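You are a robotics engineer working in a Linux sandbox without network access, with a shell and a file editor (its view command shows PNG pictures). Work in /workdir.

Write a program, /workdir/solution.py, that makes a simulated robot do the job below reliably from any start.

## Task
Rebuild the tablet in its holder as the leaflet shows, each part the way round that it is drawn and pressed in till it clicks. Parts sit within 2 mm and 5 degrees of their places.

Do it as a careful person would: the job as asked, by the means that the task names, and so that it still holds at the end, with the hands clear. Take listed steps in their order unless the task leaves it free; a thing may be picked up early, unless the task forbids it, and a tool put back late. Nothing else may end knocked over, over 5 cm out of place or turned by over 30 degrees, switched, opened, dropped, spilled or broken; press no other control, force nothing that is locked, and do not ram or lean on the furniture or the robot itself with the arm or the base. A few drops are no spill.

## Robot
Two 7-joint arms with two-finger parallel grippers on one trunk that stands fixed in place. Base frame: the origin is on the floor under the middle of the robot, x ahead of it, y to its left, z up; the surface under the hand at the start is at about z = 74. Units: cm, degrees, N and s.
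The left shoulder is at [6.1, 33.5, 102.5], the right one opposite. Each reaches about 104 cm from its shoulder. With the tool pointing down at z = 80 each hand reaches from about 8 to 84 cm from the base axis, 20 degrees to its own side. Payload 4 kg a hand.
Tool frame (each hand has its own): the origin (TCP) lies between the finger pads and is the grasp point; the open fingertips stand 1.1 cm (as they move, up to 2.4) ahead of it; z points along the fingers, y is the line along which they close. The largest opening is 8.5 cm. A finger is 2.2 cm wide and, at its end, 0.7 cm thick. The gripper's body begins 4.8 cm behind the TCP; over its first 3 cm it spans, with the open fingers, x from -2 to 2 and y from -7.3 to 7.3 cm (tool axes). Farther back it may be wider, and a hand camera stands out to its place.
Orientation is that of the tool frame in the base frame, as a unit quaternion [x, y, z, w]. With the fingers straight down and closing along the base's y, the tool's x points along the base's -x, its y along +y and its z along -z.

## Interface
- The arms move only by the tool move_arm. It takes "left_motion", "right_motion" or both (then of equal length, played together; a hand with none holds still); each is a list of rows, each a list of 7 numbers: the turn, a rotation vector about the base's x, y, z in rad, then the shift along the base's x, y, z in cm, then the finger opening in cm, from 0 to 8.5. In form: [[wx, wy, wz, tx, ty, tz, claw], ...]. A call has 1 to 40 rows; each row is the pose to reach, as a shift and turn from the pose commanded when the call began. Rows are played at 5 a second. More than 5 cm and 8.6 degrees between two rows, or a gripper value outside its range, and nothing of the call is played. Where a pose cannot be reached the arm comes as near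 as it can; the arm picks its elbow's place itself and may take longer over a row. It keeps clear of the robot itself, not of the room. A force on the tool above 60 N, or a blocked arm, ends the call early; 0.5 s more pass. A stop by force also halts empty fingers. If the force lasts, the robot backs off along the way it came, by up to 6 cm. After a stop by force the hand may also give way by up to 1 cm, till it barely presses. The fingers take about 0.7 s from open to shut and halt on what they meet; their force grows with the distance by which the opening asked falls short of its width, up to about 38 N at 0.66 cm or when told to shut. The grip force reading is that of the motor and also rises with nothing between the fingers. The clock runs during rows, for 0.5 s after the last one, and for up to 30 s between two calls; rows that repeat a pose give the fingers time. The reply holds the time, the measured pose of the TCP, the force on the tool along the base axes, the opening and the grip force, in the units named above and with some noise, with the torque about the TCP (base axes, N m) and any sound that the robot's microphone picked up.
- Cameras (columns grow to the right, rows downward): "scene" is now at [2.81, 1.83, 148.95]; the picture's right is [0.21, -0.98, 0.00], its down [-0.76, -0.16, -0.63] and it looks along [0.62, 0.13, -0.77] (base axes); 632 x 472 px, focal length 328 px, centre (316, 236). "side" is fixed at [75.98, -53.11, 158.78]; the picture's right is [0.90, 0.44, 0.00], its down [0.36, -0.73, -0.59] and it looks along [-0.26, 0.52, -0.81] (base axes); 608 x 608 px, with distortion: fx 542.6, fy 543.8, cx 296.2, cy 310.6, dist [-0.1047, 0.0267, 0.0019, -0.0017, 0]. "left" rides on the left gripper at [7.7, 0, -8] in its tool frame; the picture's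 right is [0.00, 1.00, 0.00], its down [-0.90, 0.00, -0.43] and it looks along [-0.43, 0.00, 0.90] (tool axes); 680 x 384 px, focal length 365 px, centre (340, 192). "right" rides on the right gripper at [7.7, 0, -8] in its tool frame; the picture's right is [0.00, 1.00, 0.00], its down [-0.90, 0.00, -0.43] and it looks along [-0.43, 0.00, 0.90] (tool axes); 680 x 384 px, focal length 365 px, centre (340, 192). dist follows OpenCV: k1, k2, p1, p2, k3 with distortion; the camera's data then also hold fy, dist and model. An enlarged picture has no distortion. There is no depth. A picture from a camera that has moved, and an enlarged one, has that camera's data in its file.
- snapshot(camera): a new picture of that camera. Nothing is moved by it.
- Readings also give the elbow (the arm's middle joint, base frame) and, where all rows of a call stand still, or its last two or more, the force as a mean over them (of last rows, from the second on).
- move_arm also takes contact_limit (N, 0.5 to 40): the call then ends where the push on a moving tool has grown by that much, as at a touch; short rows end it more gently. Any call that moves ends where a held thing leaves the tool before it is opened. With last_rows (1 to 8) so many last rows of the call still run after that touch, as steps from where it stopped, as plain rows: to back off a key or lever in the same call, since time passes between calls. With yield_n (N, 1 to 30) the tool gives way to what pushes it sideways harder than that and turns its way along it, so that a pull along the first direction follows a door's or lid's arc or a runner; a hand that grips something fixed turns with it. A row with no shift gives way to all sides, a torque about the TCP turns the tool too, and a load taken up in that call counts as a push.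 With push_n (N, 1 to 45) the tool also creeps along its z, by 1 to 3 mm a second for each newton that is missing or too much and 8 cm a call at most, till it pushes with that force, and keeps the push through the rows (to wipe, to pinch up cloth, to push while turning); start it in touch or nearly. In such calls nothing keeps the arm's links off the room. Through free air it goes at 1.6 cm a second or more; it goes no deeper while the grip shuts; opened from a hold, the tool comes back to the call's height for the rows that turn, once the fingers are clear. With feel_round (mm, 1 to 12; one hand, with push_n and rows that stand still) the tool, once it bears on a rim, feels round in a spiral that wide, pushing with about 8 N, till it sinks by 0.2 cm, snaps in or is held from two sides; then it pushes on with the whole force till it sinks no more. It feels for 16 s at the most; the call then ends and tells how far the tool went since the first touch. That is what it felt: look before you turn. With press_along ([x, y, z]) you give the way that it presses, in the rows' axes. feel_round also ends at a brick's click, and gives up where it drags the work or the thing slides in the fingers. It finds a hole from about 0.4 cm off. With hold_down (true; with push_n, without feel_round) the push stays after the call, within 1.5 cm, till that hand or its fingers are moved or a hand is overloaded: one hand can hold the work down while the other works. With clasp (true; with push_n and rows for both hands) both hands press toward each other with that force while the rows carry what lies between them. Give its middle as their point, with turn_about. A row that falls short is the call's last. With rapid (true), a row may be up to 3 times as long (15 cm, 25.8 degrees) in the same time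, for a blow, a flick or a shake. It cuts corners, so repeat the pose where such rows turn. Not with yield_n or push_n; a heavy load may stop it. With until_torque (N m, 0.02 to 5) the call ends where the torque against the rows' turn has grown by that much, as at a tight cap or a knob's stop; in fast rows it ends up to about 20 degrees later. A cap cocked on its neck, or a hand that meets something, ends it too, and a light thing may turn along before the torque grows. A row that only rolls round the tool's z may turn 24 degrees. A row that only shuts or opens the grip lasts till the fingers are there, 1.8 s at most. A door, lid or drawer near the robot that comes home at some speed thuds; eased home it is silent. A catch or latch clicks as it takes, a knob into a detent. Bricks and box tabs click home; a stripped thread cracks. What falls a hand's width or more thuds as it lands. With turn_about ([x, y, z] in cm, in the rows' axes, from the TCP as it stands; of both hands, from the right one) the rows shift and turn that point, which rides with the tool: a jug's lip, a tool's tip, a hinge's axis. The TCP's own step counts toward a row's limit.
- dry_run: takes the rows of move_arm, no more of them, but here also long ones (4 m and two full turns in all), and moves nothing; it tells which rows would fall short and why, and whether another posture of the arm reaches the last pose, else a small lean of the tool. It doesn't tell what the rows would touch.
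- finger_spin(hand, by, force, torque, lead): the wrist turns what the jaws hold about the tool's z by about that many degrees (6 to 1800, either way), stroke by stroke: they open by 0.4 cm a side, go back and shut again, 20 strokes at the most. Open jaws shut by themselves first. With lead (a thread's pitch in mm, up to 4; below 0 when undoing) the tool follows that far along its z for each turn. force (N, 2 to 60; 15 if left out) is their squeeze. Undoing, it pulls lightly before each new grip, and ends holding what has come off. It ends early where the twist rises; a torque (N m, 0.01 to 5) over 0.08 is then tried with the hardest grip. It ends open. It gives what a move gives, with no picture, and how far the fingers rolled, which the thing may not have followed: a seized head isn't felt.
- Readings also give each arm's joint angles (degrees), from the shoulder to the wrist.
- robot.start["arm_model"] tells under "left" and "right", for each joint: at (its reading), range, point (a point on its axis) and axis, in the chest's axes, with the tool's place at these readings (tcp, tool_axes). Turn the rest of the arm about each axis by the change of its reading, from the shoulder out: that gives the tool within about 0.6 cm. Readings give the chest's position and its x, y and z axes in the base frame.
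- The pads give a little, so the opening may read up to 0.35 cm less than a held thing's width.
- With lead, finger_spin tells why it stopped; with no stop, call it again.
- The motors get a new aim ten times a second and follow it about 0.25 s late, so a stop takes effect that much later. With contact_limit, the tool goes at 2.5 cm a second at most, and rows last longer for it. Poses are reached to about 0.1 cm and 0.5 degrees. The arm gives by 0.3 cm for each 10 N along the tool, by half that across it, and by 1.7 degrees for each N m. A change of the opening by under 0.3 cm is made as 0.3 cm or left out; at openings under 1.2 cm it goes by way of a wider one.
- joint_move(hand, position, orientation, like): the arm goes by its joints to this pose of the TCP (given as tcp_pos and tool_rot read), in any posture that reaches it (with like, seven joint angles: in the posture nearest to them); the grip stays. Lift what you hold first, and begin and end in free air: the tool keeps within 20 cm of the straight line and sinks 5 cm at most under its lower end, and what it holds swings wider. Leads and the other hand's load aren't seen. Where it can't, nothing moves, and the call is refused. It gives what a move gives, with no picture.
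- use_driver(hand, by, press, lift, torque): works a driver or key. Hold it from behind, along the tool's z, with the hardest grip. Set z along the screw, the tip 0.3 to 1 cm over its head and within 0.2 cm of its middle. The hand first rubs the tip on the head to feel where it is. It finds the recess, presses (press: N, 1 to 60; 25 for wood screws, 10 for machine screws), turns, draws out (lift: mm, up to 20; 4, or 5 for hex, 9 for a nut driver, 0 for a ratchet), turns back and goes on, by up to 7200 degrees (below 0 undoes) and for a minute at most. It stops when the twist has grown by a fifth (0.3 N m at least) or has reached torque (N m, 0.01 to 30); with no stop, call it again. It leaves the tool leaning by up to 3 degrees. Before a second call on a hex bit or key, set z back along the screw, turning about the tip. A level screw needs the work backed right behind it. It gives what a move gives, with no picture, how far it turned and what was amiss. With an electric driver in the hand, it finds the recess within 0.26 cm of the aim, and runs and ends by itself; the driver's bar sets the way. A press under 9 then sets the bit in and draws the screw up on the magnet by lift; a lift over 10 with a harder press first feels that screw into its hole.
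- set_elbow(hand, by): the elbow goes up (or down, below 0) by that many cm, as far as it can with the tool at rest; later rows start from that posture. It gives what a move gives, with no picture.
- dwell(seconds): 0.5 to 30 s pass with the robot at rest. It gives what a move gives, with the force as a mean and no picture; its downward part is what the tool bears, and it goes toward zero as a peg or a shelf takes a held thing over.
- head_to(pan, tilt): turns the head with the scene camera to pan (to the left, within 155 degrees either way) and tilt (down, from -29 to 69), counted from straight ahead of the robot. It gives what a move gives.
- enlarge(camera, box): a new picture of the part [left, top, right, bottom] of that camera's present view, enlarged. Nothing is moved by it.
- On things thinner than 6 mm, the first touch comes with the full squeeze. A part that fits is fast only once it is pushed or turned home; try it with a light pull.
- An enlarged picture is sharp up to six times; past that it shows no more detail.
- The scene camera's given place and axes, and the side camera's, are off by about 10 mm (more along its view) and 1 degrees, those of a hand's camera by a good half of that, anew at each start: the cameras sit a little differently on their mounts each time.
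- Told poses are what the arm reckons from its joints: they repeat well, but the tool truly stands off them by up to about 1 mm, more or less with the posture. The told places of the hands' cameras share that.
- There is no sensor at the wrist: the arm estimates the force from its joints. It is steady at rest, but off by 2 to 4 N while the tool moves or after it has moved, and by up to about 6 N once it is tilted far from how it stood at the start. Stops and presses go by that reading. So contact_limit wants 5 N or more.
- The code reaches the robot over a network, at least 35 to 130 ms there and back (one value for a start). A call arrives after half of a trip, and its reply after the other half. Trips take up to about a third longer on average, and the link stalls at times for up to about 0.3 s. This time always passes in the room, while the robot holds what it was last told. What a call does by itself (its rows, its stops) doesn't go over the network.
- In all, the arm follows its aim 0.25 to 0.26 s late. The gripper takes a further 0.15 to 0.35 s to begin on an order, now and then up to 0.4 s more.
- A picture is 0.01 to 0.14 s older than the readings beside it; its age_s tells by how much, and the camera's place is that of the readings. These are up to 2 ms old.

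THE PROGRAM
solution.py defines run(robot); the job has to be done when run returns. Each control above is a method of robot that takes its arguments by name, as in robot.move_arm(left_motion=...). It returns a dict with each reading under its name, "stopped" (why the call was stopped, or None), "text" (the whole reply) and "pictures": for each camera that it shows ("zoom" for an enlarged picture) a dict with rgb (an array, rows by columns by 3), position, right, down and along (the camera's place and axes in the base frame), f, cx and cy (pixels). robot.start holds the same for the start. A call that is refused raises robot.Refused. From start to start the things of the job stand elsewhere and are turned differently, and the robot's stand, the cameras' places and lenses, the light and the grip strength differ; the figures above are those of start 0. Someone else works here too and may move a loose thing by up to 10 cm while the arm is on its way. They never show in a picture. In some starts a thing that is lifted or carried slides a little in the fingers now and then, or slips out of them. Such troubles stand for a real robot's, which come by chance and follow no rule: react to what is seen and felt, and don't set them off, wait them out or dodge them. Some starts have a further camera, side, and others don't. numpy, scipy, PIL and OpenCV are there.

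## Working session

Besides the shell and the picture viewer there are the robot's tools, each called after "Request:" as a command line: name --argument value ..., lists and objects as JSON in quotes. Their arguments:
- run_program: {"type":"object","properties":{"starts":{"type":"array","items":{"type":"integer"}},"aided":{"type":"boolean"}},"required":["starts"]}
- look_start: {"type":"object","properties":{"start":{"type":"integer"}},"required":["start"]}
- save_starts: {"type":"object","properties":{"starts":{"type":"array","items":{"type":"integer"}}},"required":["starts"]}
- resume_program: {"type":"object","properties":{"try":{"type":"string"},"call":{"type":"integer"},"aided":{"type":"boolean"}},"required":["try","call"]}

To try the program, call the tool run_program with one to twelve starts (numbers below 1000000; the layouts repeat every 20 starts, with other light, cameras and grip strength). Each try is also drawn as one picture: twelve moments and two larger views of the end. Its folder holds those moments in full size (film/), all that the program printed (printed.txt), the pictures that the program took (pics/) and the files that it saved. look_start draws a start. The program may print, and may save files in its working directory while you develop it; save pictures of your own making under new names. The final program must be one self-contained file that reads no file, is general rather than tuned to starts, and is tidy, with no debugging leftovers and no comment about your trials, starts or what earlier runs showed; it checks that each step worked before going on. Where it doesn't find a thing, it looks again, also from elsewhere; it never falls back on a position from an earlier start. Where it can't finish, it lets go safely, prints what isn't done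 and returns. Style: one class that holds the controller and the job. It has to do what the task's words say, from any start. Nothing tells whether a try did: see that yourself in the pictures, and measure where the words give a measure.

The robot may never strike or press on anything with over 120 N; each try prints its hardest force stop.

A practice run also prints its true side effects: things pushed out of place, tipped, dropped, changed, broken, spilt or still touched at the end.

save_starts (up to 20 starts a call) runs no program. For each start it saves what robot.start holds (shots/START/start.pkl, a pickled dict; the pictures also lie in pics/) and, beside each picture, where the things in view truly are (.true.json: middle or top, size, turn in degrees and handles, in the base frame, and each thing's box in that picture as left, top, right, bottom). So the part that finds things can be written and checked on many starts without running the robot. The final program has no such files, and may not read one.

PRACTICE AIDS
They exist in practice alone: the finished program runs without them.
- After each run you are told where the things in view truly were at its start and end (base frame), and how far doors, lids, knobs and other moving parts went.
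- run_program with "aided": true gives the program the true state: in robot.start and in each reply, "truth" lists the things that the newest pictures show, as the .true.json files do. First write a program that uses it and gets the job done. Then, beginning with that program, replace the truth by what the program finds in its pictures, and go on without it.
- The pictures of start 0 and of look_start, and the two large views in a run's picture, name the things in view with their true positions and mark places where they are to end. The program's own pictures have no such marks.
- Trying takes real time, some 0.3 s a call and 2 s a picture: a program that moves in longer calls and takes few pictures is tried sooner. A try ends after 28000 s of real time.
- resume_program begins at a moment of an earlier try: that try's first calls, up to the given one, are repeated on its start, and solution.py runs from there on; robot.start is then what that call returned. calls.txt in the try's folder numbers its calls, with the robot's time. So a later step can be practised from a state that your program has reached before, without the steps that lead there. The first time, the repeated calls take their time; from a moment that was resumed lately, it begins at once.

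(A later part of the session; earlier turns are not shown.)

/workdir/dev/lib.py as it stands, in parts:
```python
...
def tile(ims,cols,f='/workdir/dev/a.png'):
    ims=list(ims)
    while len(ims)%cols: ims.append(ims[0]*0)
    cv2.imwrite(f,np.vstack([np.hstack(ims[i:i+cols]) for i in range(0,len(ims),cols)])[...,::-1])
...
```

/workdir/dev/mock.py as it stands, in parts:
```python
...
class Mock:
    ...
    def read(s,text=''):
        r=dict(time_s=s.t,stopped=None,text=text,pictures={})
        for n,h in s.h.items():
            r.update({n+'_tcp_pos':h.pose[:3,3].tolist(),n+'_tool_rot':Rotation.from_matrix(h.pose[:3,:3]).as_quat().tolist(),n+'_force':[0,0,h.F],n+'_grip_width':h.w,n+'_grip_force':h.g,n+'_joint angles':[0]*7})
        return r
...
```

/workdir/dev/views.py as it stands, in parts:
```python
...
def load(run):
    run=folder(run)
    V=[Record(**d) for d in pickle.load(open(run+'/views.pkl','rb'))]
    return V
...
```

```bash
cd /workdir && cat dev/debug.py dev/p_drop.py dev/drops.py dev/sum.py dev/build.py dev/resume.sh dev/lg.sh dev/why.py
```

```text
# ======== development hooks ========
import time as _time, pickle as _pickle
np.set_printoptions(precision=2, suppress=True, linewidth=220)
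_LOG = open("log.txt", "w"); _VIEWS = []; _J = [None]
def log(*a):
    print("%6.1f" % _J[0].reply["time_s"], *a, file=_LOG); _LOG.flush()
def _v(p): return to_vector(p).round(2)
def _wrap(name, after):
    orig = getattr(Rebuild, name)
    def f(self, *a, **k):
        try: r = orig(self, *a, **k)
        except Setback as e:
            if name in ("play", "fit_part", "prepare"): log("  !!", name, e)
            if name == "play": _play(self, None, *a, **k)
            raise
        try: after(self, r, *a, **k)
        except Exception as e: log('  hook', name, repr(e))
        return r
    setattr(Rebuild, name, f)
_init = Rebuild.__init__
def _i(self, robot): _init(self, robot); _J[0] = self
Rebuild.__init__ = _i
_fit = fit
def fit(views, edges, pose, reach, spread):
    r = _fit(views, edges, pose, reach, spread)
    if edges is COVER.edges: log('   coverfit', _v(r[0]), '%.2f' % r[1])
    for v in views[-1:]:
        if getattr(v, "best", (0, 0, -1))[2] < r[1] or len(views) > 1: v.best = (edges, r[0], r[1], pose)
    return r
def _look(self, v, hand, thing=None, pose=None, margin=0):
    import inspect
    v.tag = "%d %s %s %s" % (len(_VIEWS), inspect.stack()[2].function, hand.name[0], thing.name if thing else ""); v.t = self.reply["time_s"]
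    _VIEWS.append(v); v.truth = list(_TRUTH)
    if thing is not None and thing.name == "back cover": log("   truth", [(t["centre"], t["yaw"], t["tilt"]) for t in _TRUTH if t["name"] == "back cover"])
    if VERBOSE > 1: log("      mount", _v(inverse(v.tool) @ v.told))
    for o in _VIEWS[-40:-39]: _VIEWS[-40] = Record(**{**vars(o), 'rgb': o.rgb.astype(np.uint8), 'clear': o.clear.astype(np.uint8)})
_wrap("look", _look)
def _play(self, r, hand, rows, **k):
    t = self.reply["text"]; extra = [l for l in t.split("\n") if l and not l.startswith(("left", "right", "time", "chest", "head", "stops so far", "stopped in"))]
    if "short" in t: extra += [l for l in t.split("\n") if "short" in l]
    if extra: log("   text:", [e[:200] for e in extra])
    if VERBOSE:
        import inspect
        fn = [s.function for s in inspect.stack()[2:6] if s.function not in ("f", "move", "travel")][:1]
        log("     ", fn, hand.name[0], "err", self.tool(hand)[:3, 3] - hand.aim[:3, 3], "F", self.force(hand), "w", self.width(hand), self.reply[hand.name + "_grip_force"], "q", np.round(self.reply[hand.name + "_joint angles"]).astype(int))
VERBOSE = 1
_wrap("play", _play)
_wrap("find_tablet", lambda s, r: log("tablet", _v(s.poses["tablet"])))
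_wrap("calibrate", lambda s, r, h: log("eye", h.name, _v(h.eye), "tablet", _v(s.poses["tablet"])))
_se = Rebuild.solve_eye
def _solve(hand, sightings, tablet, floor=None):
    r = _se(hand, sightings, tablet, floor)
    if len(sightings) >= 5 or floor: log("  solve", _v(hand.eye), _v(r), floor)
    if floor:
        for t, s in sightings: log("      res", _v(inverse(r) @ t @ hand.eye @ s))
    return r
Rebuild.solve_eye = staticmethod(_solve)
_wrap("survey", lambda s, r, p, things: log("survey", p, {t.name: [(_v(q)[[0, 1, 2, 5]]).tolist() for q in s.loose[t.name]] for t in things}))
_wrap("plan", lambda s, r, t, p, g, *a: log("PLAN", t.name, r and (r.hand.name, "cost %.1f" % r.cost, "w", r.width, "post", s.posture(r.hand, g @ r.grip)[0][3:])))
_wrap("measure", lambda s, r, h, t, p, o, level=1: log("  measured", _v(r), "z-floor %.2f" % (r[2, 3] - h.floor), "match %.2f" % _VIEWS[-1].best[2]))
_wrap("pick", lambda s, r, t, p, plan: log("  held", _v(plan.grip @ plan.hand.held), "match %.2f" % _VIEWS[-1].best[2], "w", s.width(plan.hand)))
_lah = Rebuild.look_at_held
def _lah2(s, h, t):
    old = h.held
    try: _lah(s, h, t)
    finally: log("  slid", _v(inverse(old) @ h.held), "match %.2f" % getattr(_VIEWS[-1], "best", (0, 0, -1))[2], "w", s.width(h))
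Rebuild.look_at_held = _lah2
_rf = Rebuild.refresh
def _rf2(s, h, b, *a):
    old = s.poses[b.name]; r = _rf(s, h, b, *a)
    if b is BOARD: return r
    log("  refresh", h.name[0], b.name, _v(inverse(old) @ r)[[0, 1, 2, 5]], "holder", _v(inverse(s.holder) @ r)[[0, 1, 5]] if b is TABLET else "", "match %.2f" % _VIEWS[-1].best[2]); return r
Rebuild.refresh = _rf2
_wrap("misfit", lambda s, r, *a: log("  CHECK", _v(inverse(r.place) @ r.pose)[[0, 1, 2, 5]], "match %.2f" % _VIEWS[-1].best[2], "" if r.face_up else "NOT FACE UP"))
_wrap("draw", lambda s, r, h, p, way, c, d: log("  DRAW", (way @ p - p)[:2, 3], d))
_wrap("prepare", lambda s, r: None)
_wrap("press", lambda s, r, *a: log("  PRESS clicks", s.clicks, "of", len(s.done) + 1))
_wrap("free_spot", lambda s, r, *a: log("  RELAY", _v(inverse(s.poses["tablet"]) @ r)))
_wrap("fit_part", lambda s, r, *a: None)
for _n in ("pinch_cover", "carry_cover", "lay_cover"): _wrap(_n, lambda s, r, *a, _n=_n: log("  done", _n, [(h.name, _v(h.held)) for h in s.hands if h.held is not None]))
def _truth(name): return [(t["centre"], t["yaw"], t["tilt"]) for t in _TRUTH if name.split()[-1] in t["name"] and name.split()[0] in t["name"]]
def _kind(t, lie): return "UP" if lie is t else "EDGE" if lie.height > t.height else "DOWN"
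def LOGREC(t, lie, score, match, new, ok, pose): log("     lie", _kind(t, lie), "%.2f %.2f new %.2f" % (score, match, new), int(ok), _v(pose).round(1))
_ch = changes
def changes(*a):
    r = _ch(*a); log("  changes", [(round(float(p.area), 1), p.place[:2].round(1).tolist()) for p in sorted(r, key=lambda e: -e.area)[:5]]); return r
_wrap("recognise", lambda s, r, t, p, radius, o: log("  RECOGNISE", p, r and (_kind(t, r[0]), _v(r[1])), "truth", _truth(t.name)))
_wrap("drag", lambda s, r, p, h, c: log("  DRAG", p[:3, 3], c))
_wrap("turn_over", lambda s, r, *a: log("  TIPPED"))
_wrap("clear_away", lambda s, r, *a: log("  CLEARED"))
_wrap("grips_by_room", lambda s, r, lie, b, p: log("  GRIPS", s.work.tries, [a + "%+.1f" % q[:2, 3].sum() for a, q in r], "half", b.half, "at", _v(p)))
_ds = Rebuild.do_step
def _state(s): return dict(poses=s.poses, loose=s.loose, done=len(s.done), clicks=s.clicks, holder=s.holder, hands=[dict(floor=h.floor, eye=h.eye, aim=h.aim, claw=h.claw, parked=h.parked) for h in s.hands])
def _ds2(s, step):
    log("STEP", len(s.done), step[0].name, "call", _CALLS[0]); _pickle.dump(_state(s), open("state%02d.pkl" % len(s.done), "wb"))
    if not _ds(s, step): log("GAVE UP", step[0].name); print("GAVE UP", step[0].name); s.clicks = len(s.done) + 1; s.poses[step[0].name] = s.poses[step[1].name] @ step[2]
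    return True
Rebuild.do_step = _ds2
def restore(s, path):
    st = _pickle.load(open(path, "rb")); s.poses, s.loose, s.clicks = st["poses"], st["loose"], st["clicks"]; s.done = STEPS[:st["done"]]
    s.holder = st.get("holder", s.poses["tablet"]); [s.loose.setdefault(t[0].name, []) for t in STEPS]
    for h in s.hands: h.floor = s.holder[2, 3]
    for h, d in zip(s.hands, st["hands"]): vars(h).update(d)
_CALLS = [0]
class _Counted:
    def __init__(self, r): self._r = r; self.start = r.start; self.Refused = r.Refused
    def __getattr__(self, n):
        f = getattr(self._r, n)
        def g(**k):
            _CALLS[0] += 1; r = f(**k)
            if "truth" in r and r.get("pictures"): _TRUTH[:] = r["truth"]["things"] if isinstance(r["truth"], dict) else r["truth"]
            return r
        return g
_TRUTH = []
def main(robot): Rebuild(robot).run()
def run(robot):
    t0 = _time.time()
    try: main(_Counted(robot))
    except Exception as e:
        import traceback; log('!! CRASH', traceback.format_exc()); print('CRASH', repr(e))
    finally:
        log("real", _time.time() - t0, "cpu", _time.process_time(), "views", len(_VIEWS))
        out = []
        for v in _VIEWS:
            d = dict(vars(v)); d.pop("changed", None); d["rgb"] = cv2.imencode(".jpg", v.rgb.astype(np.uint8), [1, 97, cv2.IMWRITE_JPEG_SAMPLING_FACTOR, cv2.IMWRITE_JPEG_SAMPLING_FACTOR_444])[1]; d["clear"] = cv2.imencode(".png", v.clear.astype(np.uint8))[1]
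            out.append(d)
        _pickle.dump(out, open("views.pkl", "wb"))

# practice only: lets each part fall once, somewhere on its way
_sd = Rebuild.set_down
_RNG = [None]
DROP = set(range(17))
def _sd2(s, hand, thing, goal, base=None):
    if _RNG[0] is None: _RNG[0] = np.random.default_rng(int(abs(s.holder[0, 3] + s.holder[1, 3]) * 1000))
    rng = _RNG[0]
    if len(s.done) in DROP and not hasattr(s.work, "dropped"):
        s.work.dropped = True
        place = goal if base is None else s.poses[base.name] @ goal
        height = max(hand.floor, place[2, 3]) + CARRY
        rows = s.path(hand, hand.aim, *[levelled(end, height) @ inverse(hand.held) for end in (hand.aim @ hand.held, place)], pace=3.0)
        k = int(rng.integers(0, len(rows))); pitch = rng.uniform(25, 55) if rng.random() < 0.35 else 0
        log("  FORCED DROP row", k, "of", len(rows), "pitch %.0f" % pitch)
        if pitch:
            end = shift(z=0.5) @ rows[k][0] @ turn(y=pitch)
            if not s.reaches(hand, end): end = rows[k][0]
            rows = rows[:k + 1] + s.path(hand, rows[k][0], end); k = len(rows); rows += rows[-1:] * 3
        rows = rows[:k] + [(p, hand.claw + 1.0) for p, _ in (rows + rows[-1:] * 3)[k:k + 3]]
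        s.play(hand, rows); raise Setback("dropped on purpose")
    return _sd(s, hand, thing, goal, base)
Rebuild.set_down = _sd2
ATTEMPTS = 9
# usage: drops.py RUN:START [STEP]  -> digest of recoveries
import sys,re,glob
n,st=sys.argv[1].split(':'); L=open(glob.glob('/workdir/runs/%03d_start%s/log.txt'%(int(n),st))[0]).read().split('\n')
out=[];cur=None
short={'there is no room for the fingers':'ROOM','it had to be drawn clear':'drag','it had to be turned over':'flip','it does not lie flat where it was seen':'FLAT','the grip missed it':'MISS','it does not lie where it should':'WHERE','it does not go into its place':'STUCK','it does not click in':'CLICK','it lies so that it cannot be made out':'unknown-drag','dropped on purpose':''}
for l in L:
    w=l.split()
    if ' STEP ' in l: cur=['%s %s @%d:'%(w[2],' '.join(w[3:-2]),float(w[0]))]; out.append(cur); first=True
    elif cur is None: continue
    elif 'FORCED DROP' in l: cur.append('(p%s)'%w[-1])
    elif 'RECOGNISE' in l:
        m=re.search(r"'(UP|DOWN|EDGE)'",l)
        if first: cur.append(re.sub(r'[\[\]() ]|\.0\b','',l.split('truth')[1])); first=False
        cur.append(m[1].lower() if m else '-')
    elif '!! fit_part' in l:
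        t=l.split('fit_part ')[1]; cur.append(short.get(t,'SLIP' if 'left the tool' in t or 'slipped' in t else 'REACH' if 'reach' in t else 'FORCE' if 'force' in t else t[:30]))
    elif 'GAVE UP' in l: cur.append('**GAVE UP**')
for c in out: print(' '.join(c))
# usage: sum.py RUN  -> short digest of each start of a run
import sys,glob,re
for d in sorted(glob.glob('/workdir/runs/%03d_*'%int(sys.argv[1]))):
    try: L=open(d+'/log.txt').read().split('\n')
    except OSError: print(d,'no log'); continue
    print('==',d.split('/')[-1], [l.strip() for l in L if ' real ' in l]); step=''; row=[]
    for l in L:
        if ' STEP ' in l: step=' '.join(l.split()[2:-2])
        if '!!' in l or 'DRAW' in l or 'GAVE' in l or ('text:' in l and 'snap' not in l and 'stops so far' not in l): print('  ',step,'|',' '.join(l.split())[:170])
        if ' slid ' in l:
            v=[float(x) for x in re.search(r'\[(.*?)\]',l)[1].split()]
            if max(map(abs,v[:3]))>0.05 or abs(v[5])>1.5: print('  ',step,'|',' '.join(l.split()))
        if ' CHECK ' in l:
            v=[float(x) for x in re.search(r'\[(.*?)\]',l)[1].split()]; row.append('%d/%.1f'%(round(100*(v[0]**2+v[1]**2)**.5),abs(v[3])))
        if ' STEP ' in l: row.append('|')
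    print('  ',' '.join(row))
import glob,sys
s=''.join(open(f).read() for f in sorted(glob.glob('/workdir/src/*.py')))
if 'final' in sys.argv: s=''.join(l for l in s.splitlines(True) if 'LOGREC' not in l)
else: s+=open('/workdir/dev/debug.py').read()
for f in sys.argv[1:]:
    if f.endswith('.py'): s+=open(f).read()
open('/workdir/solution.py','w').write(s); compile(s,'solution.py','exec')
#!/bin/bash
# usage: resume.sh RUNNO STEP [LASTSTEP]  -> builds solution.py that restores the state and prints the call number
n=${1%%:*}; st=${1#*:}; d=$(ls -d /workdir/runs/$(printf %03d $n)_*start$st)
cat > /tmp/p_resume.py <<EOF

def main(robot):
    j = Rebuild(robot); restore(j, "$d/state$(printf %02d $2).pkl")
    j.poses.setdefault("main board", j.poses["tablet"] @ STEPS[0][2])
    for step in STEPS[$2:${3:-17}]:
        j.do_step(step); j.done.append(step)
    for hand in j.hands: j.park(hand)
EOF
python3 /workdir/dev/build.py /tmp/p_resume.py; grep "STEP $2 " $d/log.txt; basename $d
#!/bin/bash
# usage: lg.sh RUN:START T0 T1 [width]
n=${1%%:*}; st=${1#*:}; awk -v a=$2 -v b=$3 '$1>=a && $1<=b' /workdir/runs/$(printf %03d $n)_*start$st/log.txt | sed -E "s/np.float64//g; s/ +/ /g; s/\['([a-z_]+)'\]/\1/; s/\[ /[/g; s/ \]/]/g" | cut -c1-${4:-105}
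# usage: why.py WORD RUN:START ... [n=K] -> last picture before each failure that contains WORD (first K per step)
exec(open('/workdir/dev/views.py').read().split("if __name__")[0])
import re
word=sys.argv[1]; opt=dict(a.split('=') for a in sys.argv[2:] if '=' in a); ims=[]
for run in [a for a in sys.argv[2:] if '=' not in a]:
    V=load(run); L=open(folder(run)+'/log.txt').read().split('\n'); step=None; cnt={}
    for i,l in enumerate(L):
        if ' STEP ' in l: step=l.split()[2]
        if '!! fit_part' in l and word in l:
            cnt[step]=cnt.get(step,0)+1
            if cnt[step]>int(opt.get('n',1)) or ('s' in opt and step not in opt['s'].split(',')): continue
            t=float(l.split()[0]); v=unpack([v for v in V if v.t<=t+.01][-int(opt.get('back',1))])
            im=v.rgb.astype(np.uint8).copy()
            if hasattr(v,'best'): overlay(v,v.best[0],v.best[1],1,im=im)
            im=cv2.resize(im,None,fx=float(opt.get('k',.5)),fy=float(opt.get('k',.5)),interpolation=cv2.INTER_AREA)
            cv2.putText(im,'%s #%s %d v%s'%(run,step,t,v.tag.split()[0]),(3,14),0,0.45,(255,255,0),1); ims.append(im)
            m=[x for x in L[:i] if ' measured ' in x][-1]; f=[x for x in L[:i] if 'err [' in x][-1]
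            print(run,'#'+step,int(t),re.sub(r'\s+',' ',m.split('measured')[1]),'|',re.sub(r'\s+',' ',f.split(' q ')[0][7:]))
tile(ims[:int(opt.get('max',24))],int(opt.get('cols',4)))
```

```bash
cd /workdir && cat dev/mock.py; python3 dev/build.py && (time python3 dev/mock.py 0) 2>&1 | tail -15
```

```text
# kinematic mock for smoke tests. usage: mock.py START [fault words: slip=N move=N off=N]
import sys,os,json,glob,time
os.makedirs('/tmp/mock%s'%sys.argv[1],exist_ok=True); os.chdir('/tmp/mock%s'%sys.argv[1])
exec(compile(open('/workdir/solution.py').read(),'solution.py','exec'))
F=dict(a.split('=') for a in sys.argv[2:])
NAMES={'antenna module':'antenna','tablet battery':'battery'}
KINDS={s[0].name:s[0] for s in STEPS}
TAB={0:(60,12),9:(70,12),13:(70,7),15:(65,-3)}
class Mock:
    class Refused(Exception): pass
    def __init__(s,n):
        seen={}
        for f in glob.glob('/workdir/shots/%d/pics/*.true.json'%n):
            d=json.load(open(f)); d=d['things'] if isinstance(d,dict) else d
            for t in d: seen[(t['name'],tuple(t['centre']))]=t
        s.parts=[]
        for t in seen.values():
            k=KINDS[NAMES.get(t['name'],t['name'])]
            s.parts.append(Record(kind=k,pose=shift(*t['centre'][:2],77.25 if k is COVER else 75.51)@turn(z=t['yaw']),seated=False))
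        bats=[p for p in s.parts if p.kind is BATTERY]
        s.parts.append(Record(kind=PLATE,pose=shift(*(bats[0].pose[:3,3]+bats[1].pose[:3,3])/2)@turn(z=yaw_of(bats[0].pose))@shift(0,-8.3),seated=False))
        s.tab=shift(*TAB[n],75.96)@turn(z=-90)
        s.h={n:Record(aim=shift(45,12*k,105)@DOWN,pose=shift(45,12*k,105)@DOWN,w=8.5,held=None,F=0,g=0) for n,k in(('left',1),('right',-1))}
        s.t=0; s.start=s.read(); s.picks=0
    def read(s,text=''):
        r=dict(time_s=s.t,stopped=None,text=text,pictures={})
        for n,h in s.h.items():
            r.update({n+'_tcp_pos':h.pose[:3,3].tolist(),n+'_tool_rot':Rotation.from_matrix(h.pose[:3,:3]).as_quat().tolist(),n+'_force':[0,0,h.F],n+'_grip_width':h.w,n+'_grip_force':h.g,n+'_joint angles':[0]*7})
        return r
    def dwell(s,seconds): return s.read()
    def joint_move(s,hand,position,orientation,like):
        p=shift(*position); p[:3,:3]=Rotation.from_quat(orientation).as_matrix(); s.h[hand].aim=s.h[hand].pose=p; return s.read()
    def seat(s,p):
        c=[(s.tab@(STEPS[0][2] if b is BOARD else STEPS[-3][2] if b is COVER else np.eye(4))@q) for k,b,q in STEPS if k is p.kind]
        return min(c,key=lambda q:norm(q[:3,3]-p.pose[:3,3]))
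    def drop(s,p,flip=False):
        if tilt_of(p.pose)>100 or flip:
            p.up=getattr(p,'up',None) or p.kind; p.kind=lies_of(p.up)[int(F.get('lie',1))] if p.kind is p.up else p.up
        elif tilt_of(p.pose)>45 and hasattr(p,'up'): p.kind=p.up
        if p.kind is not getattr(p,'up',p.kind) or tilt_of(p.pose)>45: p.pose=levelled(p.pose,74.01); return
        q=s.seat(p); d=norm(q[:2,3]-p.pose[:2,3])
        p.pose=levelled(p.pose,q[2,3]+0.1 if d<3 else (76.3 if abs(carry_points(inverse(s.tab),p.pose[:3,3])[:2]/[10.6,6.7]).max()<1 else 74.01)-p.kind.foot)
        if p.kind is COVER and d<4: p.pose=q@shift(0.2,-0.3,0.1)
    def move_arm(s,left_motion=None,right_motion=None,**o):
        text=''
        for n,m in(('left',left_motion),('right',right_motion)):
            if not m: continue
            h=s.h[n]; base=h.aim; assert len(m)<=40
            for r in m:
                s.t+=.2; p=base.copy(); p[:3,:3]=Rotation.from_rotvec(r[:3]).as_matrix()@base[:3,:3]; p[:3,3]+=r[3:6]
                d=to_vector(inverse(h.aim)@p); assert norm(d[:3])<=5 and norm(d[3:])<=8.6 and 0<=r[6]<=8.5,(d,r)
                st=Rebuild.stretch(Record(shoulder=SHOULDER*[1,1 if n=='left' else -1,1]),p)
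                if st>73.6: text='short'; print('SHORT',n,st)
                old=h.pose; h.aim=p; ground,on=74.0,None; pt=carry_points(p,(0,0,2.3))
                if abs(carry_points(inverse(s.tab),pt)[:2]/[10.2,6.3]).max()<1: ground=75.96
                for q in s.parts:
                    if h.held is None and q.kind is getattr(q,'up',q.kind) and (h.w<0.6 or h.w<2*q.kind.half[0]-1.5 and abs(p[:3,1]@q.pose[:3,0])>.9 and q.kind.spread) and p[2,2]<-.75 and abs(carry_points(inverse(q.pose),pt)[:2]/(q.kind.half+.3)).max()<1 and q.pose[2,3]+q.kind.height>ground: ground,on=q.pose[2,3]+q.kind.height,q
                pen=max(0,ground-lowest(p,h.w)); h.pose=shift(z=pen)@p; was=h.F; h.F=pen*11
                if on and not on.seated and 0<h.F<8 and was>2: on.pose=levelled(levelled(h.pose@DOWN)@inverse(levelled(old@DOWN))@on.pose,on.pose[2,3])
                if on and not on.seated and h.F>15 and norm(s.seat(on)[:2,3]-on.pose[:2,3])<.3: on.seated=True; on.pose=s.seat(on); text+='heard: snap\n'
                if h.held is None:
                    for q in s.parts:
                        l=carry_points(inverse(q.pose),pt)
                        if q.kind is COVER: w=.65; near=r[6]==0 and norm(l-[0,-4.3,-.3])<1.5 and p[2,2]>-.9
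                        else: w=1.2 if q.kind is MOTOR else 2*abs((inverse(q.pose)@p)[:2,1])@q.kind.half; near=norm(l[:2])<1.6 and abs(l[2])<.6+1.2*(p[2,2]>-.7)
                        if near and r[6]<w<h.w and not q.seated:
                            h.held=q; h.w=w; h.g=18; s.picks+=1; h.rel=inverse(h.pose)@q.pose; h.rows=0
                            if q.kind is COVER: h.rel=inverse(shift(*NEAR_EDGE)@SIDEWAYS@shift(0,THICKNESS/2,1.9-tip(THICKNESS)))
                if h.held is None: h.w=r[6]
                else:
                    h.held.pose=h.pose@h.rel; h.rows+=1
                    if F.get('off')==str(s.picks) and r[6]>h.w: h.held.pose=h.held.pose@shift(.5,.3)@turn(z=8)
                    if r[6]>h.w or F.get('slip')==str(s.picks) and h.rows==int(F.get('row',14)): s.drop(h.held,'lie' in F and r[6]<h.w); h.held=None; h.w=r[6]; h.g=0
        s.t+=.5; return s.read(text)
    def snapshot(s,camera): return dict(text='',pictures={camera:s.render(camera,[0,0,680,384])})
    def enlarge(s,camera,box): return dict(text='',pictures={'zoom':s.render(camera,box)})
    def render(s,n,b):
        cam=np.eye(4); cam[:3,:3]=np.array([[0,1,0],[-.9023,0,-.431],[-.431,0,.9023]]).T; cam[:3,3]=7.6,0,-8; cam=s.h[n].pose@cam
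        k=680/(b[2]-b[0]); v=Record(pose=cam@shift(.1,-.2,.3),f=365*k,centre=(np.array([340,192])-b[:2])*k)
        im=np.full((768,1360,3),(60,85,140),np.uint8)
        def paint(pose,shapes):
            for q in shapes:
                o=outline(q,.2)[0]; pts=np.vstack([np.c_[o,np.full(len(o),z)] for z in (q.top,q.top if q.foot is None else q.foot)])
                if q.corner==0: pts=np.array([[*(q.middle+q.half*(a,c)),q.top] for a in(-1,1) for c in(-1,1)])
                for pp,c in ((pts,.7),(pts[pts[:,2]==q.top],1)):
                    px=project(v,carry_points(pose,pp))*2-.5
                    if abs(px).max()<2e4: cv2.fillConvexPoly(im,cv2.convexHull((px*16).astype(np.int32)),[c*x for x in q.colour],cv2.LINE_8,4)
        paint(s.tab,TABLET.shapes+SCREWS)
        for p in sorted(s.parts,key=lambda p:p.pose[2,3]): paint(p.pose,p.kind.shapes)
        im=cv2.GaussianBlur(cv2.resize(im,(680,384),interpolation=cv2.INTER_AREA),(0,0),.6)
        return dict(rgb=im,position=cam[:3,3],right=cam[:3,0],down=cam[:3,1],along=cam[:3,2],f=v.f,cx=v.centre[0],cy=v.centre[1])
m=Mock(int(sys.argv[1])); 'last' in F and STEPS.__setitem__(slice(int(F['last']),-3),[]); run(m); print('seated',sum(p.seated for p in m.parts),'of',len(m.parts),'t',m.t)
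The tablet is rebuilt.
seated 17 of 17 t 740.600000000022

real	1m5.240s
user	1m30.582s
sys	0m1.456s
```

```bash
cd /workdir && (python3 dev/mock.py 0 slip=4 row=14 lie=1 last=6 2>&1 | tail -12; echo ---; python3 dev/mock.py 9 slip=3 row=16 last=6 2>&1 | tail -12 ) & (python3 dev/mock.py 13 slip=5 row=14 lie=2 last=7 2>&1 | tail -12; echo ---;  python3 dev/mock.py 15 off=4 last=6 2>&1 | tail -12) ; wait
```

```text
SHORT left 73.64142438114395
SHORT left 74.34229208452051
SHORT left 74.34229208452051
SHORT left 75.03979786302202
small shield: the grip missed it
small shield: the grip missed it
small shield: it had to be drawn clear
small shield: the grip missed it
small shield: the grip missed it
GAVE UP small shield
The tablet is rebuilt.
seated 9 of 17 t 1119.1000000000854
---
The tablet is rebuilt.
seated 9 of 17 t 426.6999999999891
Still running in the background as job /tmp/bash_jobs.1000/48b7e8a9cd08 (pid 7129).
```

```bash
cd /workdir && cat /tmp/bash_jobs.1000/48b7e8a9cd08/stdout | tail -30; ps aux | grep mock | head; grep -v "err \[" /tmp/mock13/log.txt | sed -n '/STEP 2/,/STEP 3/p' | cut -c1-170 | head -70
```

```text
SHORT left 73.64142438114395
SHORT left 74.34229208452051
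SHORT left 74.34229208452051
SHORT left 75.03979786302202
small shield: the grip missed it
small shield: the grip missed it
small shield: it had to be drawn clear
small shield: the grip missed it
small shield: the grip missed it
GAVE UP small shield
The tablet is rebuilt.
seated 9 of 17 t 1119.1000000000854
---
The tablet is rebuilt.
seated 9 of 17 t 426.6999999999891
agent     7168  0.0  0.0   4320  2652 ?        S    07:05   0:00 grep mock
 153.1 STEP 2 small shield call 138
 159.9 PLAN small shield ('right', 'cost 69.3', 'w', np.float64(2.0), 'post', array([ 16.01,  -5.9 ,   0.  , -89.35]))
 162.0   RELAY [  4.   -12.    -1.95  -0.    -0.    -0.  ]
 162.0 PLAN small shield ('right', 'cost 0.8', 'w', np.float64(2.0), 'post', array([ -0.  ,   0.  ,   0.  , -90.22]))
 162.0 PLAN small shield ('left', 'cost 14.8', 'w', np.float64(2.0), 'post', array([-12.  ,   0.04,   0.  ,  89.81]))
 162.0 PLAN small shield ('right', 'cost 1.9', 'w', np.float64(2.0), 'post', array([ -0.  ,   0.  ,   0.  , -20.22]))
 162.0 PLAN small shield ('left', 'cost 15.8', 'w', np.float64(2.0), 'post', array([-12.  ,   0.04,   0.  ,  89.81]))
 162.0 PLAN small shield ('right', 'cost 2.2', 'w', np.float64(2.0), 'post', array([  -0.  ,    0.  ,    0.  , -160.22]))
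 162.0 PLAN small shield ('left', 'cost 16.6', 'w', np.float64(2.0), 'post', array([-12.  ,   0.04,   0.  ,  89.81]))
 166.9   measured [  60.61  -30.88   75.53   -0.     -0.   -113.79] z-floor -0.43 match 1.00
 171.9   held [ 0.    0.01  0.    0.   -0.   -0.  ] match 1.00 w 2.00816635143334
 175.4   slid [-0. -0.  0. -0. -0. -0.] match 1.00 w 2.00816635143334
 191.6   measured [ 57.96   3.03  74.03   0.     0.   -90.63] z-floor -1.93 match 1.00
 198.2   held [-0.02  0.01 -0.06 -0.    0.   -0.  ] match 1.00 w 2.0073964180889505
 200.5   slid [ 0.  0.  0. -0.  0. -0.] match 1.00 w 1.7
 200.5   !! fit_part it slipped out of the fingers
 210.1   changes [(6.0, [60.6, -31.1]), (4.8, [74.2, 11.0]), (2.1, [65.9, 4.9]), (0.2, [64.6, -20.6])]
 214.5      lie UP 0.77 0.74 new 1.00 1 [74.2 11.  76.2 -0.  -0.  89.9]
 214.5      lie UP 0.77 0.75 new 1.00 1 [74.2  9.8 76.2 -0.  -0.  89.8]
 214.5      lie DOWN 0.78 0.83 new 1.00 0 [74.2 11.  76.2 -0.  -0.  89.8]
 214.5      lie DOWN 0.78 0.84 new 1.00 0 [74.2  9.8 76.2 -0.  -0.  89.8]
 214.5      lie EDGE 0.75 0.93 new 0.00 0 [72.5  9.3 74.  -0.  -0.  89.8]
 214.5      lie EDGE 0.75 0.93 new 0.00 0 [72.6 11.6 74.  -0.  -0.  89.7]
 214.5      lie EDGE 0.70 0.99 new 0.00 0 [75.8 11.  76.1 -0.  -0.  89.8]
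 214.5      lie EDGE 0.70 0.92 new 0.00 0 [72.6 11.9 73.8 -0.  -0.  90. ]
 214.5   RECOGNISE [74.14 10.55 76.16] ('UP', array([ 74.19,   9.78,  76.18,   0.  ,  -0.  , -90.25])) truth []
 214.5   GRIPS 0 ['u+0.0', 'u+0.8', 'u-0.8', 'v+0.8', 'v+0.0', 'v-0.8'] half [1.1 1. ] at [ 74.19   9.78  75.88  -0.    -0.   -90.25]
 215.6   RELAY [  4.   -12.    -1.95  -0.    -0.    -0.  ]
 215.6 PLAN small shield ('left', 'cost 2.4', 'w', np.float64(2.200000000001029), 'post', array([ -0.01,  -2.  ,  -0.  , 179.78]))
 215.6 PLAN small shield ('left', 'cost 4.2', 'w', np.float64(2.200000000001029), 'post', array([  1.88,  -0.69,   0.  , 249.78]))
 215.6 PLAN small shield ('left', 'cost 3.4', 'w', np.float64(2.200000000001029), 'post', array([ -1.88,  -0.68,  -0.  , 109.78]))
 222.1   !! fit_part the grip missed it
 231.7   changes [(6.0, [60.6, -31.1]), (4.8, [74.2, 11.0]), (2.1, [65.9, 4.9]), (0.2, [64.6, -20.6])]
 236.1      lie UP 0.77 0.74 new 1.00 1 [74.2 11.  76.2 -0.  -0.  89.9]
 236.1      lie UP 0.77 0.75 new 1.00 1 [74.2  9.8 76.2 -0.  -0.  89.8]
 236.1      lie DOWN 0.78 0.83 new 1.00 0 [74.2 11.  76.2 -0.  -0.  89.8]
 236.1      lie DOWN 0.78 0.84 new 1.00 0 [74.2  9.8 76.2 -0.  -0.  89.8]
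 236.1      lie EDGE 0.75 0.93 new 0.00 0 [72.5  9.3 74.  -0.  -0.  89.8]
 236.1      lie EDGE 0.75 0.93 new 0.00 0 [72.6 11.6 74.  -0.  -0.  89.7]
 236.1      lie EDGE 0.70 0.99 new 0.00 0 [75.8 11.  76.1 -0.  -0.  89.8]
 236.1      lie EDGE 0.70 0.92 new 0.00 0 [72.6 11.9 73.8 -0.  -0.  90. ]
 236.1   RECOGNISE [74.14 10.55 76.16] ('UP', array([ 74.19,   9.78,  76.18,   0.  ,  -0.  , -90.25])) truth []
 236.1   GRIPS 1 ['u+0.0', 'u+0.8', 'u-0.8', 'v+0.8', 'v+0.0', 'v-0.8'] half [1.1 1. ] at [ 74.19   9.78  75.88  -0.    -0.   -90.25]
 237.2   RELAY [  4.   -12.    -1.95  -0.    -0.    -0.  ]
 237.2 PLAN small shield ('left', 'cost 4.4', 'w', np.float64(2.200000000001029), 'post', array([ -0.02,  -4.  ,  -0.  , 179.78]))
 237.2 PLAN small shield ('left', 'cost 6.2', 'w', np.float64(2.200000000001029), 'post', array([  3.75,  -1.38,   0.  , 249.78]))
 237.2 PLAN small shield ('left', 'cost 5.4', 'w', np.float64(2.200000000001029), 'post', array([ -3.76,  -1.35,  -0.  , 109.78]))
 243.7   !! fit_part the grip missed it
 253.3   changes [(6.0, [60.6, -31.1]), (4.8, [74.2, 11.0]), (2.1, [65.9, 4.9]), (0.2, [64.6, -20.6])]
 257.7      lie UP 0.77 0.74 new 1.00 1 [74.2 11.  76.2 -0.  -0.  89.9]
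 257.7      lie UP 0.77 0.75 new 1.00 1 [74.2  9.8 76.2 -0.  -0.  89.8]
 257.7      lie DOWN 0.78 0.83 new 1.00 0 [74.2 11.  76.2 -0.  -0.  89.8]
 257.7      lie DOWN 0.78 0.84 new 1.00 0 [74.2  9.8 76.2 -0.  -0.  89.8]
 257.7      lie EDGE 0.75 0.93 new 0.00 0 [72.5  9.3 74.  -0.  -0.  89.8]
 257.7      lie EDGE 0.75 0.93 new 0.00 0 [72.6 11.6 74.  -0.  -0.  89.7]
 257.7      lie EDGE 0.70 0.99 new 0.00 0 [75.8 11.  76.1 -0.  -0.  89.8]
 257.7      lie EDGE 0.70 0.92 new 0.00 0 [72.6 11.9 73.8 -0.  -0.  90. ]
 257.7   RECOGNISE [74.14 10.55 76.16] ('UP', array([ 74.19,   9.78,  76.18,   0.  ,  -0.  , -90.25])) truth []
 257.7   GRIPS 2 ['u+0.0', 'u+0.8', 'u-0.8', 'v+0.8', 'v+0.0', 'v-0.8'] half [1.1 1. ] at [ 74.19   9.78  75.88  -0.    -0.   -90.25]
 268.0   DRAW [-2.6  0. ] 0.5
 268.0   DRAG [74.19  9.78 76.58] 0
 268.0   !! fit_part it had to be drawn clear
 277.4   changes [(6.0, [60.6, -31.1]), (4.8, [74.2, 11.0]), (2.1, [65.9, 4.9]), (0.2, [64.6, -20.6])]
 281.8      lie UP 0.77 0.74 new 1.00 1 [74.2 11.  76.2 -0.  -0.  89.9]
 281.8      lie UP 0.77 0.75 new 1.00 1 [74.2  9.8 76.2 -0.  -0.  89.8]
 281.8      lie DOWN 0.78 0.83 new 1.00 0 [74.2 11.  76.2 -0.  -0.  89.8]
 281.8      lie DOWN 0.78 0.84 new 1.00 0 [74.2  9.8 76.2 -0.  -0.  89.8]
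 281.8      lie EDGE 0.75 0.93 new 0.00 0 [72.5  9.3 74.  -0.  -0.  89.8]
 281.8      lie EDGE 0.75 0.93 new 0.00 0 [72.6 11.6 74.  -0.  -0.  89.7]
 281.8      lie EDGE 0.70 0.99 new 0.00 0 [75.8 11.  76.1 -0.  -0.  89.8]
```

```bash
cd /workdir && pkill -f "dev/mock.py 0"; sleep 1; grep -v "err \[" /tmp/mock0/log.txt | grep -v "PLAN\|  lie " | sed -n '/STEP 3/,$p' | cut -c1-150 | head -50; sed -n 1,26p dev/views.py
```

```text
 163.9 STEP 3 large camera call 152
 177.4   measured [ 65.    -5.4   75.51  -0.     0.   -91.07] z-floor -0.45 match 1.00
 182.4   held [-0.    0.01  0.    0.   -0.   -0.  ] match 1.00 w 1.4017469612358258
 185.3   slid [ 0.  0.  0. -0.  0.  0.] match 1.00 w 1.0999999999999999
 185.3   !! fit_part it slipped out of the fingers
 194.7   changes [(3.6, [65.0, -5.5])]
 197.7   RECOGNISE [64.92 -5.69 74.41] None truth []
 205.6   RECOGNISE [64.42 20.01 76.16] None truth []
 207.1 survey [64.42 20.01 77.66] {'large camera': []}
 210.4 survey [ 58.95 -14.98  75.96] {'large camera': []}
 211.7 survey [ 66.94 -22.    75.96] {'large camera': []}
 213.4 survey [ 49.94 -21.97  75.96] {'large camera': []}
 215.1 survey [47.97 -5.96 75.96] {'large camera': []}
 216.8 survey [63.97 -5.99 75.96] {'large camera': []}
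 220.1 survey [56.01 12.02 75.96] {'large camera': []}
 221.6 survey [42.01 12.05 75.96] {'large camera': []}
 224.9 survey [ 55.91 -33.98  75.96] {'large camera': []}
 228.2 survey [56.05 34.02 75.96] {'large camera': []}
 228.2   !! fit_part it is not to be seen
 234.3   changes [(3.6, [65.0, -5.5])]
 237.3   RECOGNISE [64.92 -5.69 74.41] None truth []
 245.2   RECOGNISE [64.42 20.01 76.16] None truth []
 246.7 survey [64.42 20.01 77.66] {'large camera': []}
 250.0 survey [ 58.95 -14.98  75.96] {'large camera': []}
 251.3 survey [ 66.94 -22.    75.96] {'large camera': []}
 253.0 survey [ 49.94 -21.97  75.96] {'large camera': []}
 254.7 survey [47.97 -5.96 75.96] {'large camera': []}
 256.4 survey [63.97 -5.99 75.96] {'large camera': []}
 259.7 survey [56.01 12.02 75.96] {'large camera': []}
 261.2 survey [42.01 12.05 75.96] {'large camera': []}
 264.5 survey [ 55.91 -33.98  75.96] {'large camera': []}
 267.8 survey [56.05 34.02 75.96] {'large camera': []}
 267.8   !! fit_part it is not to be seen
 273.9   changes [(3.6, [65.0, -5.5])]
 276.9   RECOGNISE [64.92 -5.69 74.41] None truth []
 284.8   RECOGNISE [64.42 20.01 76.16] None truth []
 286.3 survey [64.42 20.01 77.66] {'large camera': []}
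 289.6 survey [ 58.95 -14.98  75.96] {'large camera': []}
 290.9 survey [ 66.94 -22.    75.96] {'large camera': []}
 292.6 survey [ 49.94 -21.97  75.96] {'large camera': []}
 294.3 survey [47.97 -5.96 75.96] {'large camera': []}
 296.0 survey [63.97 -5.99 75.96] {'large camera': []}
 299.3 survey [56.01 12.02 75.96] {'large camera': []}
 300.8 survey [42.01 12.05 75.96] {'large camera': []}
 304.1 survey [ 55.91 -33.98  75.96] {'large camera': []}
 307.4 survey [56.05 34.02 75.96] {'large camera': []}
 307.4   !! fit_part it is not to be seen
 313.5   changes [(3.6, [65.0, -5.5])]
 316.5   RECOGNISE [64.92 -5.69 74.41] None truth []
 324.4   RECOGNISE [64.42 20.01 76.16] None truth []
# usage: views.py RUN COLS SCALE  index|a-b|word ...
exec(open('/workdir/dev/lib.py').read())
def folder(run):
    if run=='-': return sorted(glob.glob('/workdir/runs/*'))[-1]
    n,_,st=run.partition(':')
    return glob.glob('/workdir/runs/%03d_*%s'%(int(n),'start'+st if st else ''))[0]
def load(run):
    run=folder(run)
    V=[Record(**d) for d in pickle.load(open(run+'/views.pkl','rb'))]
    return V
def unpack(v):
    if v.rgb.ndim<3: v.rgb=cv2.imdecode(v.rgb,1).astype(np.float32); v.clear=cv2.imdecode(v.clear,0).astype(np.float32)
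    return v
if __name__=='__main__':
    V=load(sys.argv[1]); cols=int(sys.argv[2]); k=float(sys.argv[3]); sel=[]
    for a in sys.argv[4:]:
        if a.isdigit(): sel.append(V[int(a)])
        elif a[0].isdigit(): i,j=map(int,a.split('-')); sel+=V[i:j+1]
        else: sel+=[v for v in V if all(w in v.tag for w in a.split('+'))]
    ims=[]
    for v in sel:
        unpack(v); im=cv2.resize(v.rgb.astype(np.uint8),None,fx=k,fy=k,interpolation=cv2.INTER_AREA if k<1 else cv2.INTER_CUBIC)
        cs,_=cv2.findContours(cv2.resize(v.clear,im.shape[1::-1]).astype(np.uint8),cv2.RETR_LIST,cv2.CHAIN_APPROX_SIMPLE); cv2.drawContours(im,cs,-1,(0,160,0),1)
        if hasattr(v,'best'): overlay(v,v.best[0],v.best[1],k,im=im)
        cv2.putText(im,v.tag+(' %.2f'%v.best[2] if hasattr(v,'best') else ''),(3,14),0,0.45,(255,255,0),1); ims.append(im)
    tile(ims,cols)
```

```bash
cd /workdir && grep -v "err \[" /tmp/mock0/log.txt | grep -v "PLAN" | sed -n '/STEP 3/,$p' | cut -c1-150 | sed -n 6,16p
cat > /tmp/v.py <<'EOF'
exec(open('/workdir/dev/lib.py').read())
V=[Record(**d) for d in pickle.load(open('/tmp/mock13/views.pkl','rb'))]
sel=[v for v in V if 150<v.t<215 and ('view_from' in v.tag or 'recog' in v.tag)]
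print([(v.tag,round(v.t)) for v in sel])
tile([cv2.imdecode(v.rgb,1) for v in sel],2)
EOF
python3 /tmp/v.py
```

```text
 194.7   changes [(3.6, [65.0, -5.5])]
 197.7   RECOGNISE [64.92 -5.69 74.41] None truth []
 205.6      lie UP 0.39 0.53 new 0.00 0 [64.4 20.  75.6 -0.  -0.  -0.2]
 205.6      lie DOWN 0.69 1.07 new 0.00 0 [64.4 20.  75.5 -0.  -0.  -0. ]
 205.6      lie DOWN 0.57 0.66 new 0.00 0 [61.6 17.2 75.2  8.9 -8.7  0.6]
 205.6      lie EDGE 0.66 0.74 new 0.00 0 [64.2 19.3 79.3 -0.  -0.   0.5]
 205.6      lie EDGE 0.66 0.90 new 0.00 0 [61.3 22.6 71.3 19.3 -1.1 -0.4]
 205.6   RECOGNISE [64.42 20.01 76.16] None truth []
 207.1 survey [64.42 20.01 77.66] {'large camera': []}
 210.4 survey [ 58.95 -14.98  75.96] {'large camera': []}
 211.7 survey [ 66.94 -22.    75.96] {'large camera': []}
[('47 view_from_above r ', 160), ('48 view_from_above r ', 162), ('56 view_from_above r ', 210), ('57 recognise l small shield', 213), ('58 recognise l small shield', 214)]
```

View /workdir/dev/a.png

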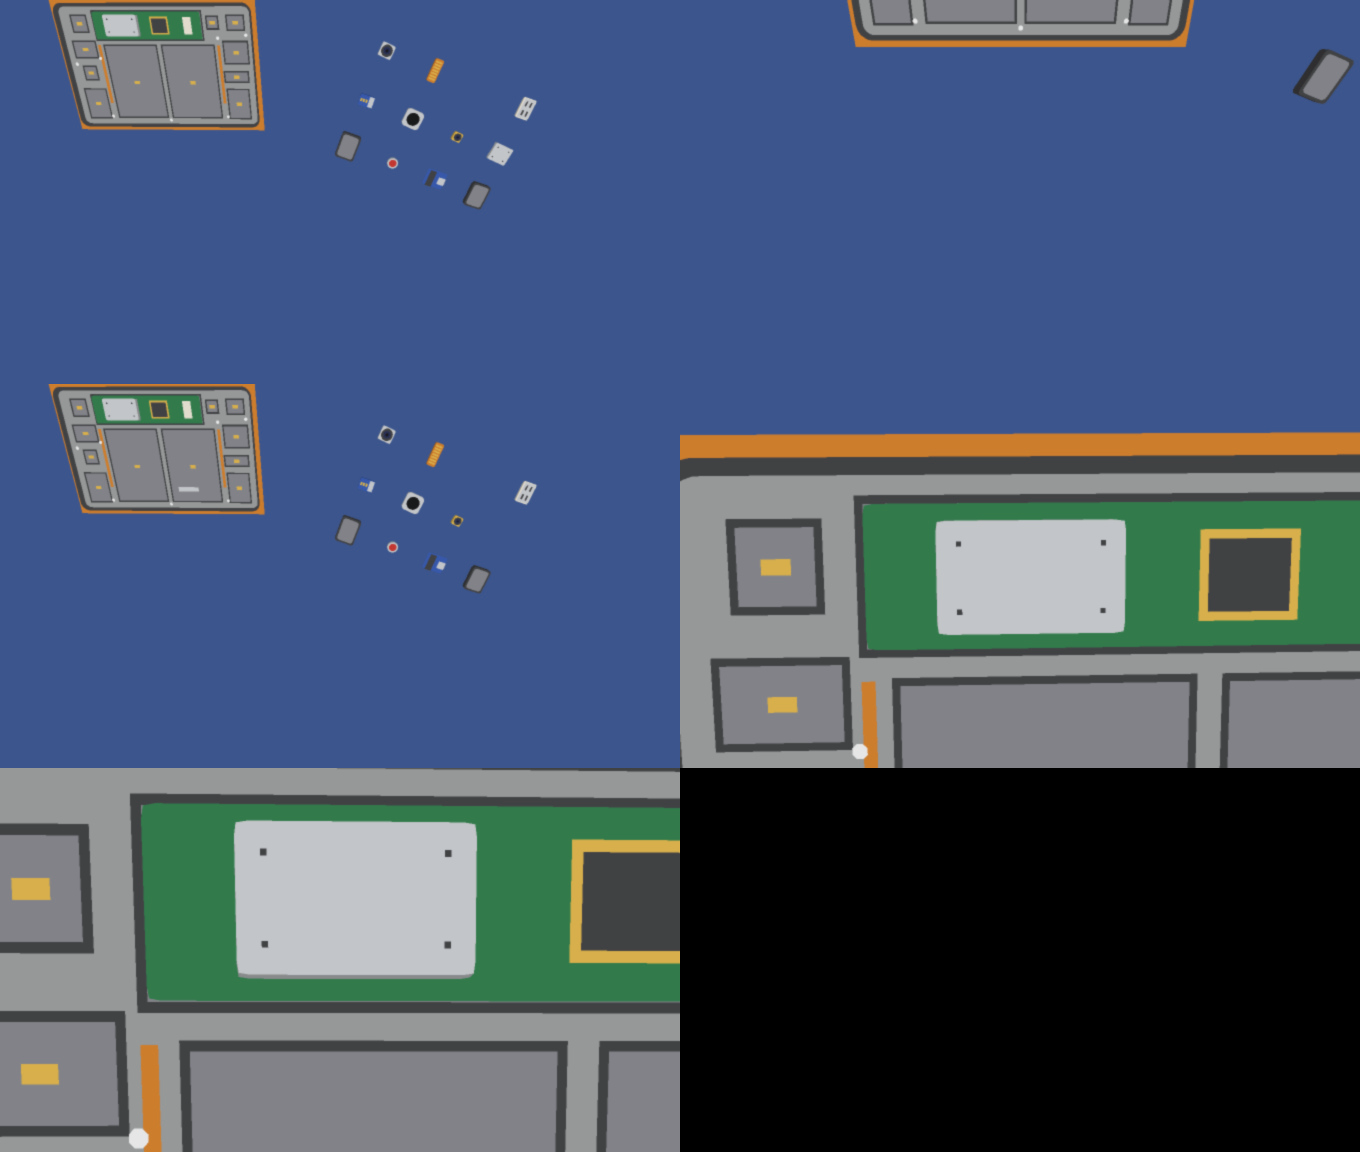

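```bash
cd /workdir && cat dev/ed.py dev/t8.py dev/lib.py
```

```text
class Ed:
    def __init__(self,p): self.p=p; self.s=open(p).read()
    def rep(self,old,new):
        assert self.s.count(old)==1,(self.s.count(old),old); self.s=self.s.replace(old,new); return self
    def between(self,a,b,new):
        i=self.s.index(a); j=self.s.index(b,i); self.s=self.s[:i]+new+self.s[j:]; return self
    def save(self): open(self.p,'w').write(self.s)
# offline test of recognition on stored views: usage t8.py RUN:START ...
exec(open('/workdir/dev/views.py').read().split("if __name__")[0])
P={p.name:p for p,_,_ in STEPS}
out=[]
for run in sys.argv[1:]:
    V=load(run); seen=set()
    floor=pickle.load(open(folder(run)+'/state01.pkl','rb'))['holder'][2,3]
    for i,v in enumerate(V[:-3]):
        w=v.tag.split(' ',3)
        if w[1]!='recognise' or w[3] in ('back cover','white plate'): continue
        thing=P[w[3]]; n=w[3].split()
        tr=[t for t in v.truth if n[0] in t['name'] and n[-1] in t['name']]
        second=[u for u in V[i+1:i+4] if u.tag.split(' ',3)[1:]==['sight',w[2],w[3]] and u.t-v.t<8]
        ray=v.pose[:3,:3]@np.r_[(np.array([340,192])-v.centre)/v.f,1]
        place=v.pose[:3,3]+ray*(floor-1-v.pose[2,3])/ray[2]
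        key=(w[3],)+tuple(np.round(place[:2]/1.5))+tuple(round(t['tilt']/10) for t in tr)
        if key in seen or not second: continue
        seen.add(key); second=max(second,key=lambda u:norm(u.pose[:3,3]-v.pose[:3,3]))
        views=[unpack(v),unpack(second)]; radius=max(1.0,192/v.f*27-1.2*norm(thing.half)); t0=time.time(); rows=[]
        for lie in lies_of(thing):
            kind="UP" if lie is thing else "EDGE" if lie.height>thing.height else "DOWN"
            for score,guess in search(views[:1],lie.shapes,place,radius,lie.span)[:2]:
                if score<0.25: continue
                pose,match=locate(views,lie,guess,floor+np.arange(-2.1,0.9,0.4))
                c=carry_points(pose,(0,0,lie.height/2))
                near=[t for t in tr if np.hypot(*(c[:2]-t['centre'][:2]))<0.6]
                extra=(markings(views,thing,pose),0) if lie is thing else stands_out(v,lie,pose)
                cover=sample(views[1].clear,project(views[1],c[None,None]))[0,0]
                rows.append(dict(run=run,i=i,name=w[3],kind=kind,score=score,match=match,extra=extra,tilt=tilt_of(pose),z=c[2],cover=cover,low=carry_points(pose,corners_of(lie,0))[:,2].min()-floor,truth=near and near[0],any=tr,xy=c[:2]))
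        out+=rows; print(run,i,w[3],'%.1fs'%(time.time()-t0),flush=True)
        for u in views: u.rgb=cv2.imencode('.jpg',u.rgb.astype(np.uint8),[1,99])[1]; u.clear=cv2.imencode('.png',u.clear.astype(np.uint8))[1]
pickle.dump(out,open('/tmp/t8_%s.pkl'%sys.argv[1].replace(':','_'),'wb'))
import pickle, json, glob, time, sys, os
src=''.join(open(f).read() for f in sorted(glob.glob('/workdir/src/[ab]_*.py')))
exec(compile(src,'src','exec'))
np.set_printoptions(precision=3,suppress=True,linewidth=200)
def mkview(p,c=np.zeros(6),hide=True):
    R=np.array([p['right'],p['down'],p['along']],float).T; u,_,vt=np.linalg.svd(R)
    T=np.eye(4); T[:3,:3]=u@vt; T[:3,3]=p['position']; T=T@from_vector(np.r_[c[:3],np.degrees(c[3:])])
    clear=np.zeros(p['rgb'].shape[:2],np.float32); clear[3:-3,3:-3]=1
    if hide and p['f']<370: clear[240:,:245]=0; clear[240:,435:]=0
    return Record(rgb=p['rgb'].astype(np.float32),pose=T,f=p['f'],centre=np.array([p['cx'],p['cy']]),clear=clear)
def overlay(view,edges,pose,k=1,col=(255,0,255),im=None):
    if im is None: im=cv2.resize(np.clip(view.rgb,0,255).astype(np.uint8),None,fx=k,fy=k,interpolation=cv2.INTER_CUBIC)
    rays=edges[:,:3]-carry_points(inverse(pose),view.pose[:3,3]); facing=-np.sum(rays*edges[:,3:6],1)/norm(rays,axis=1)
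    for p in project(view,carry_points(pose,edges[(edges[:,6]==0)|(facing>0.2),:3])):
        cv2.circle(im,(int((p[0]*k-.5)*16),int((p[1]*k-.5)*16)),12,col,-1,cv2.LINE_AA,4)
    return im
def tile(ims,cols,f='/workdir/dev/a.png'):
    ims=list(ims)
    while len(ims)%cols: ims.append(ims[0]*0)
    cv2.imwrite(f,np.vstack([np.hstack(ims[i:i+cols]) for i in range(0,len(ims),cols)])[...,::-1])
cL=np.load('/workdir/dev/cam0_left.npy'); cR=np.load('/workdir/dev/cam0_right.npy')
```

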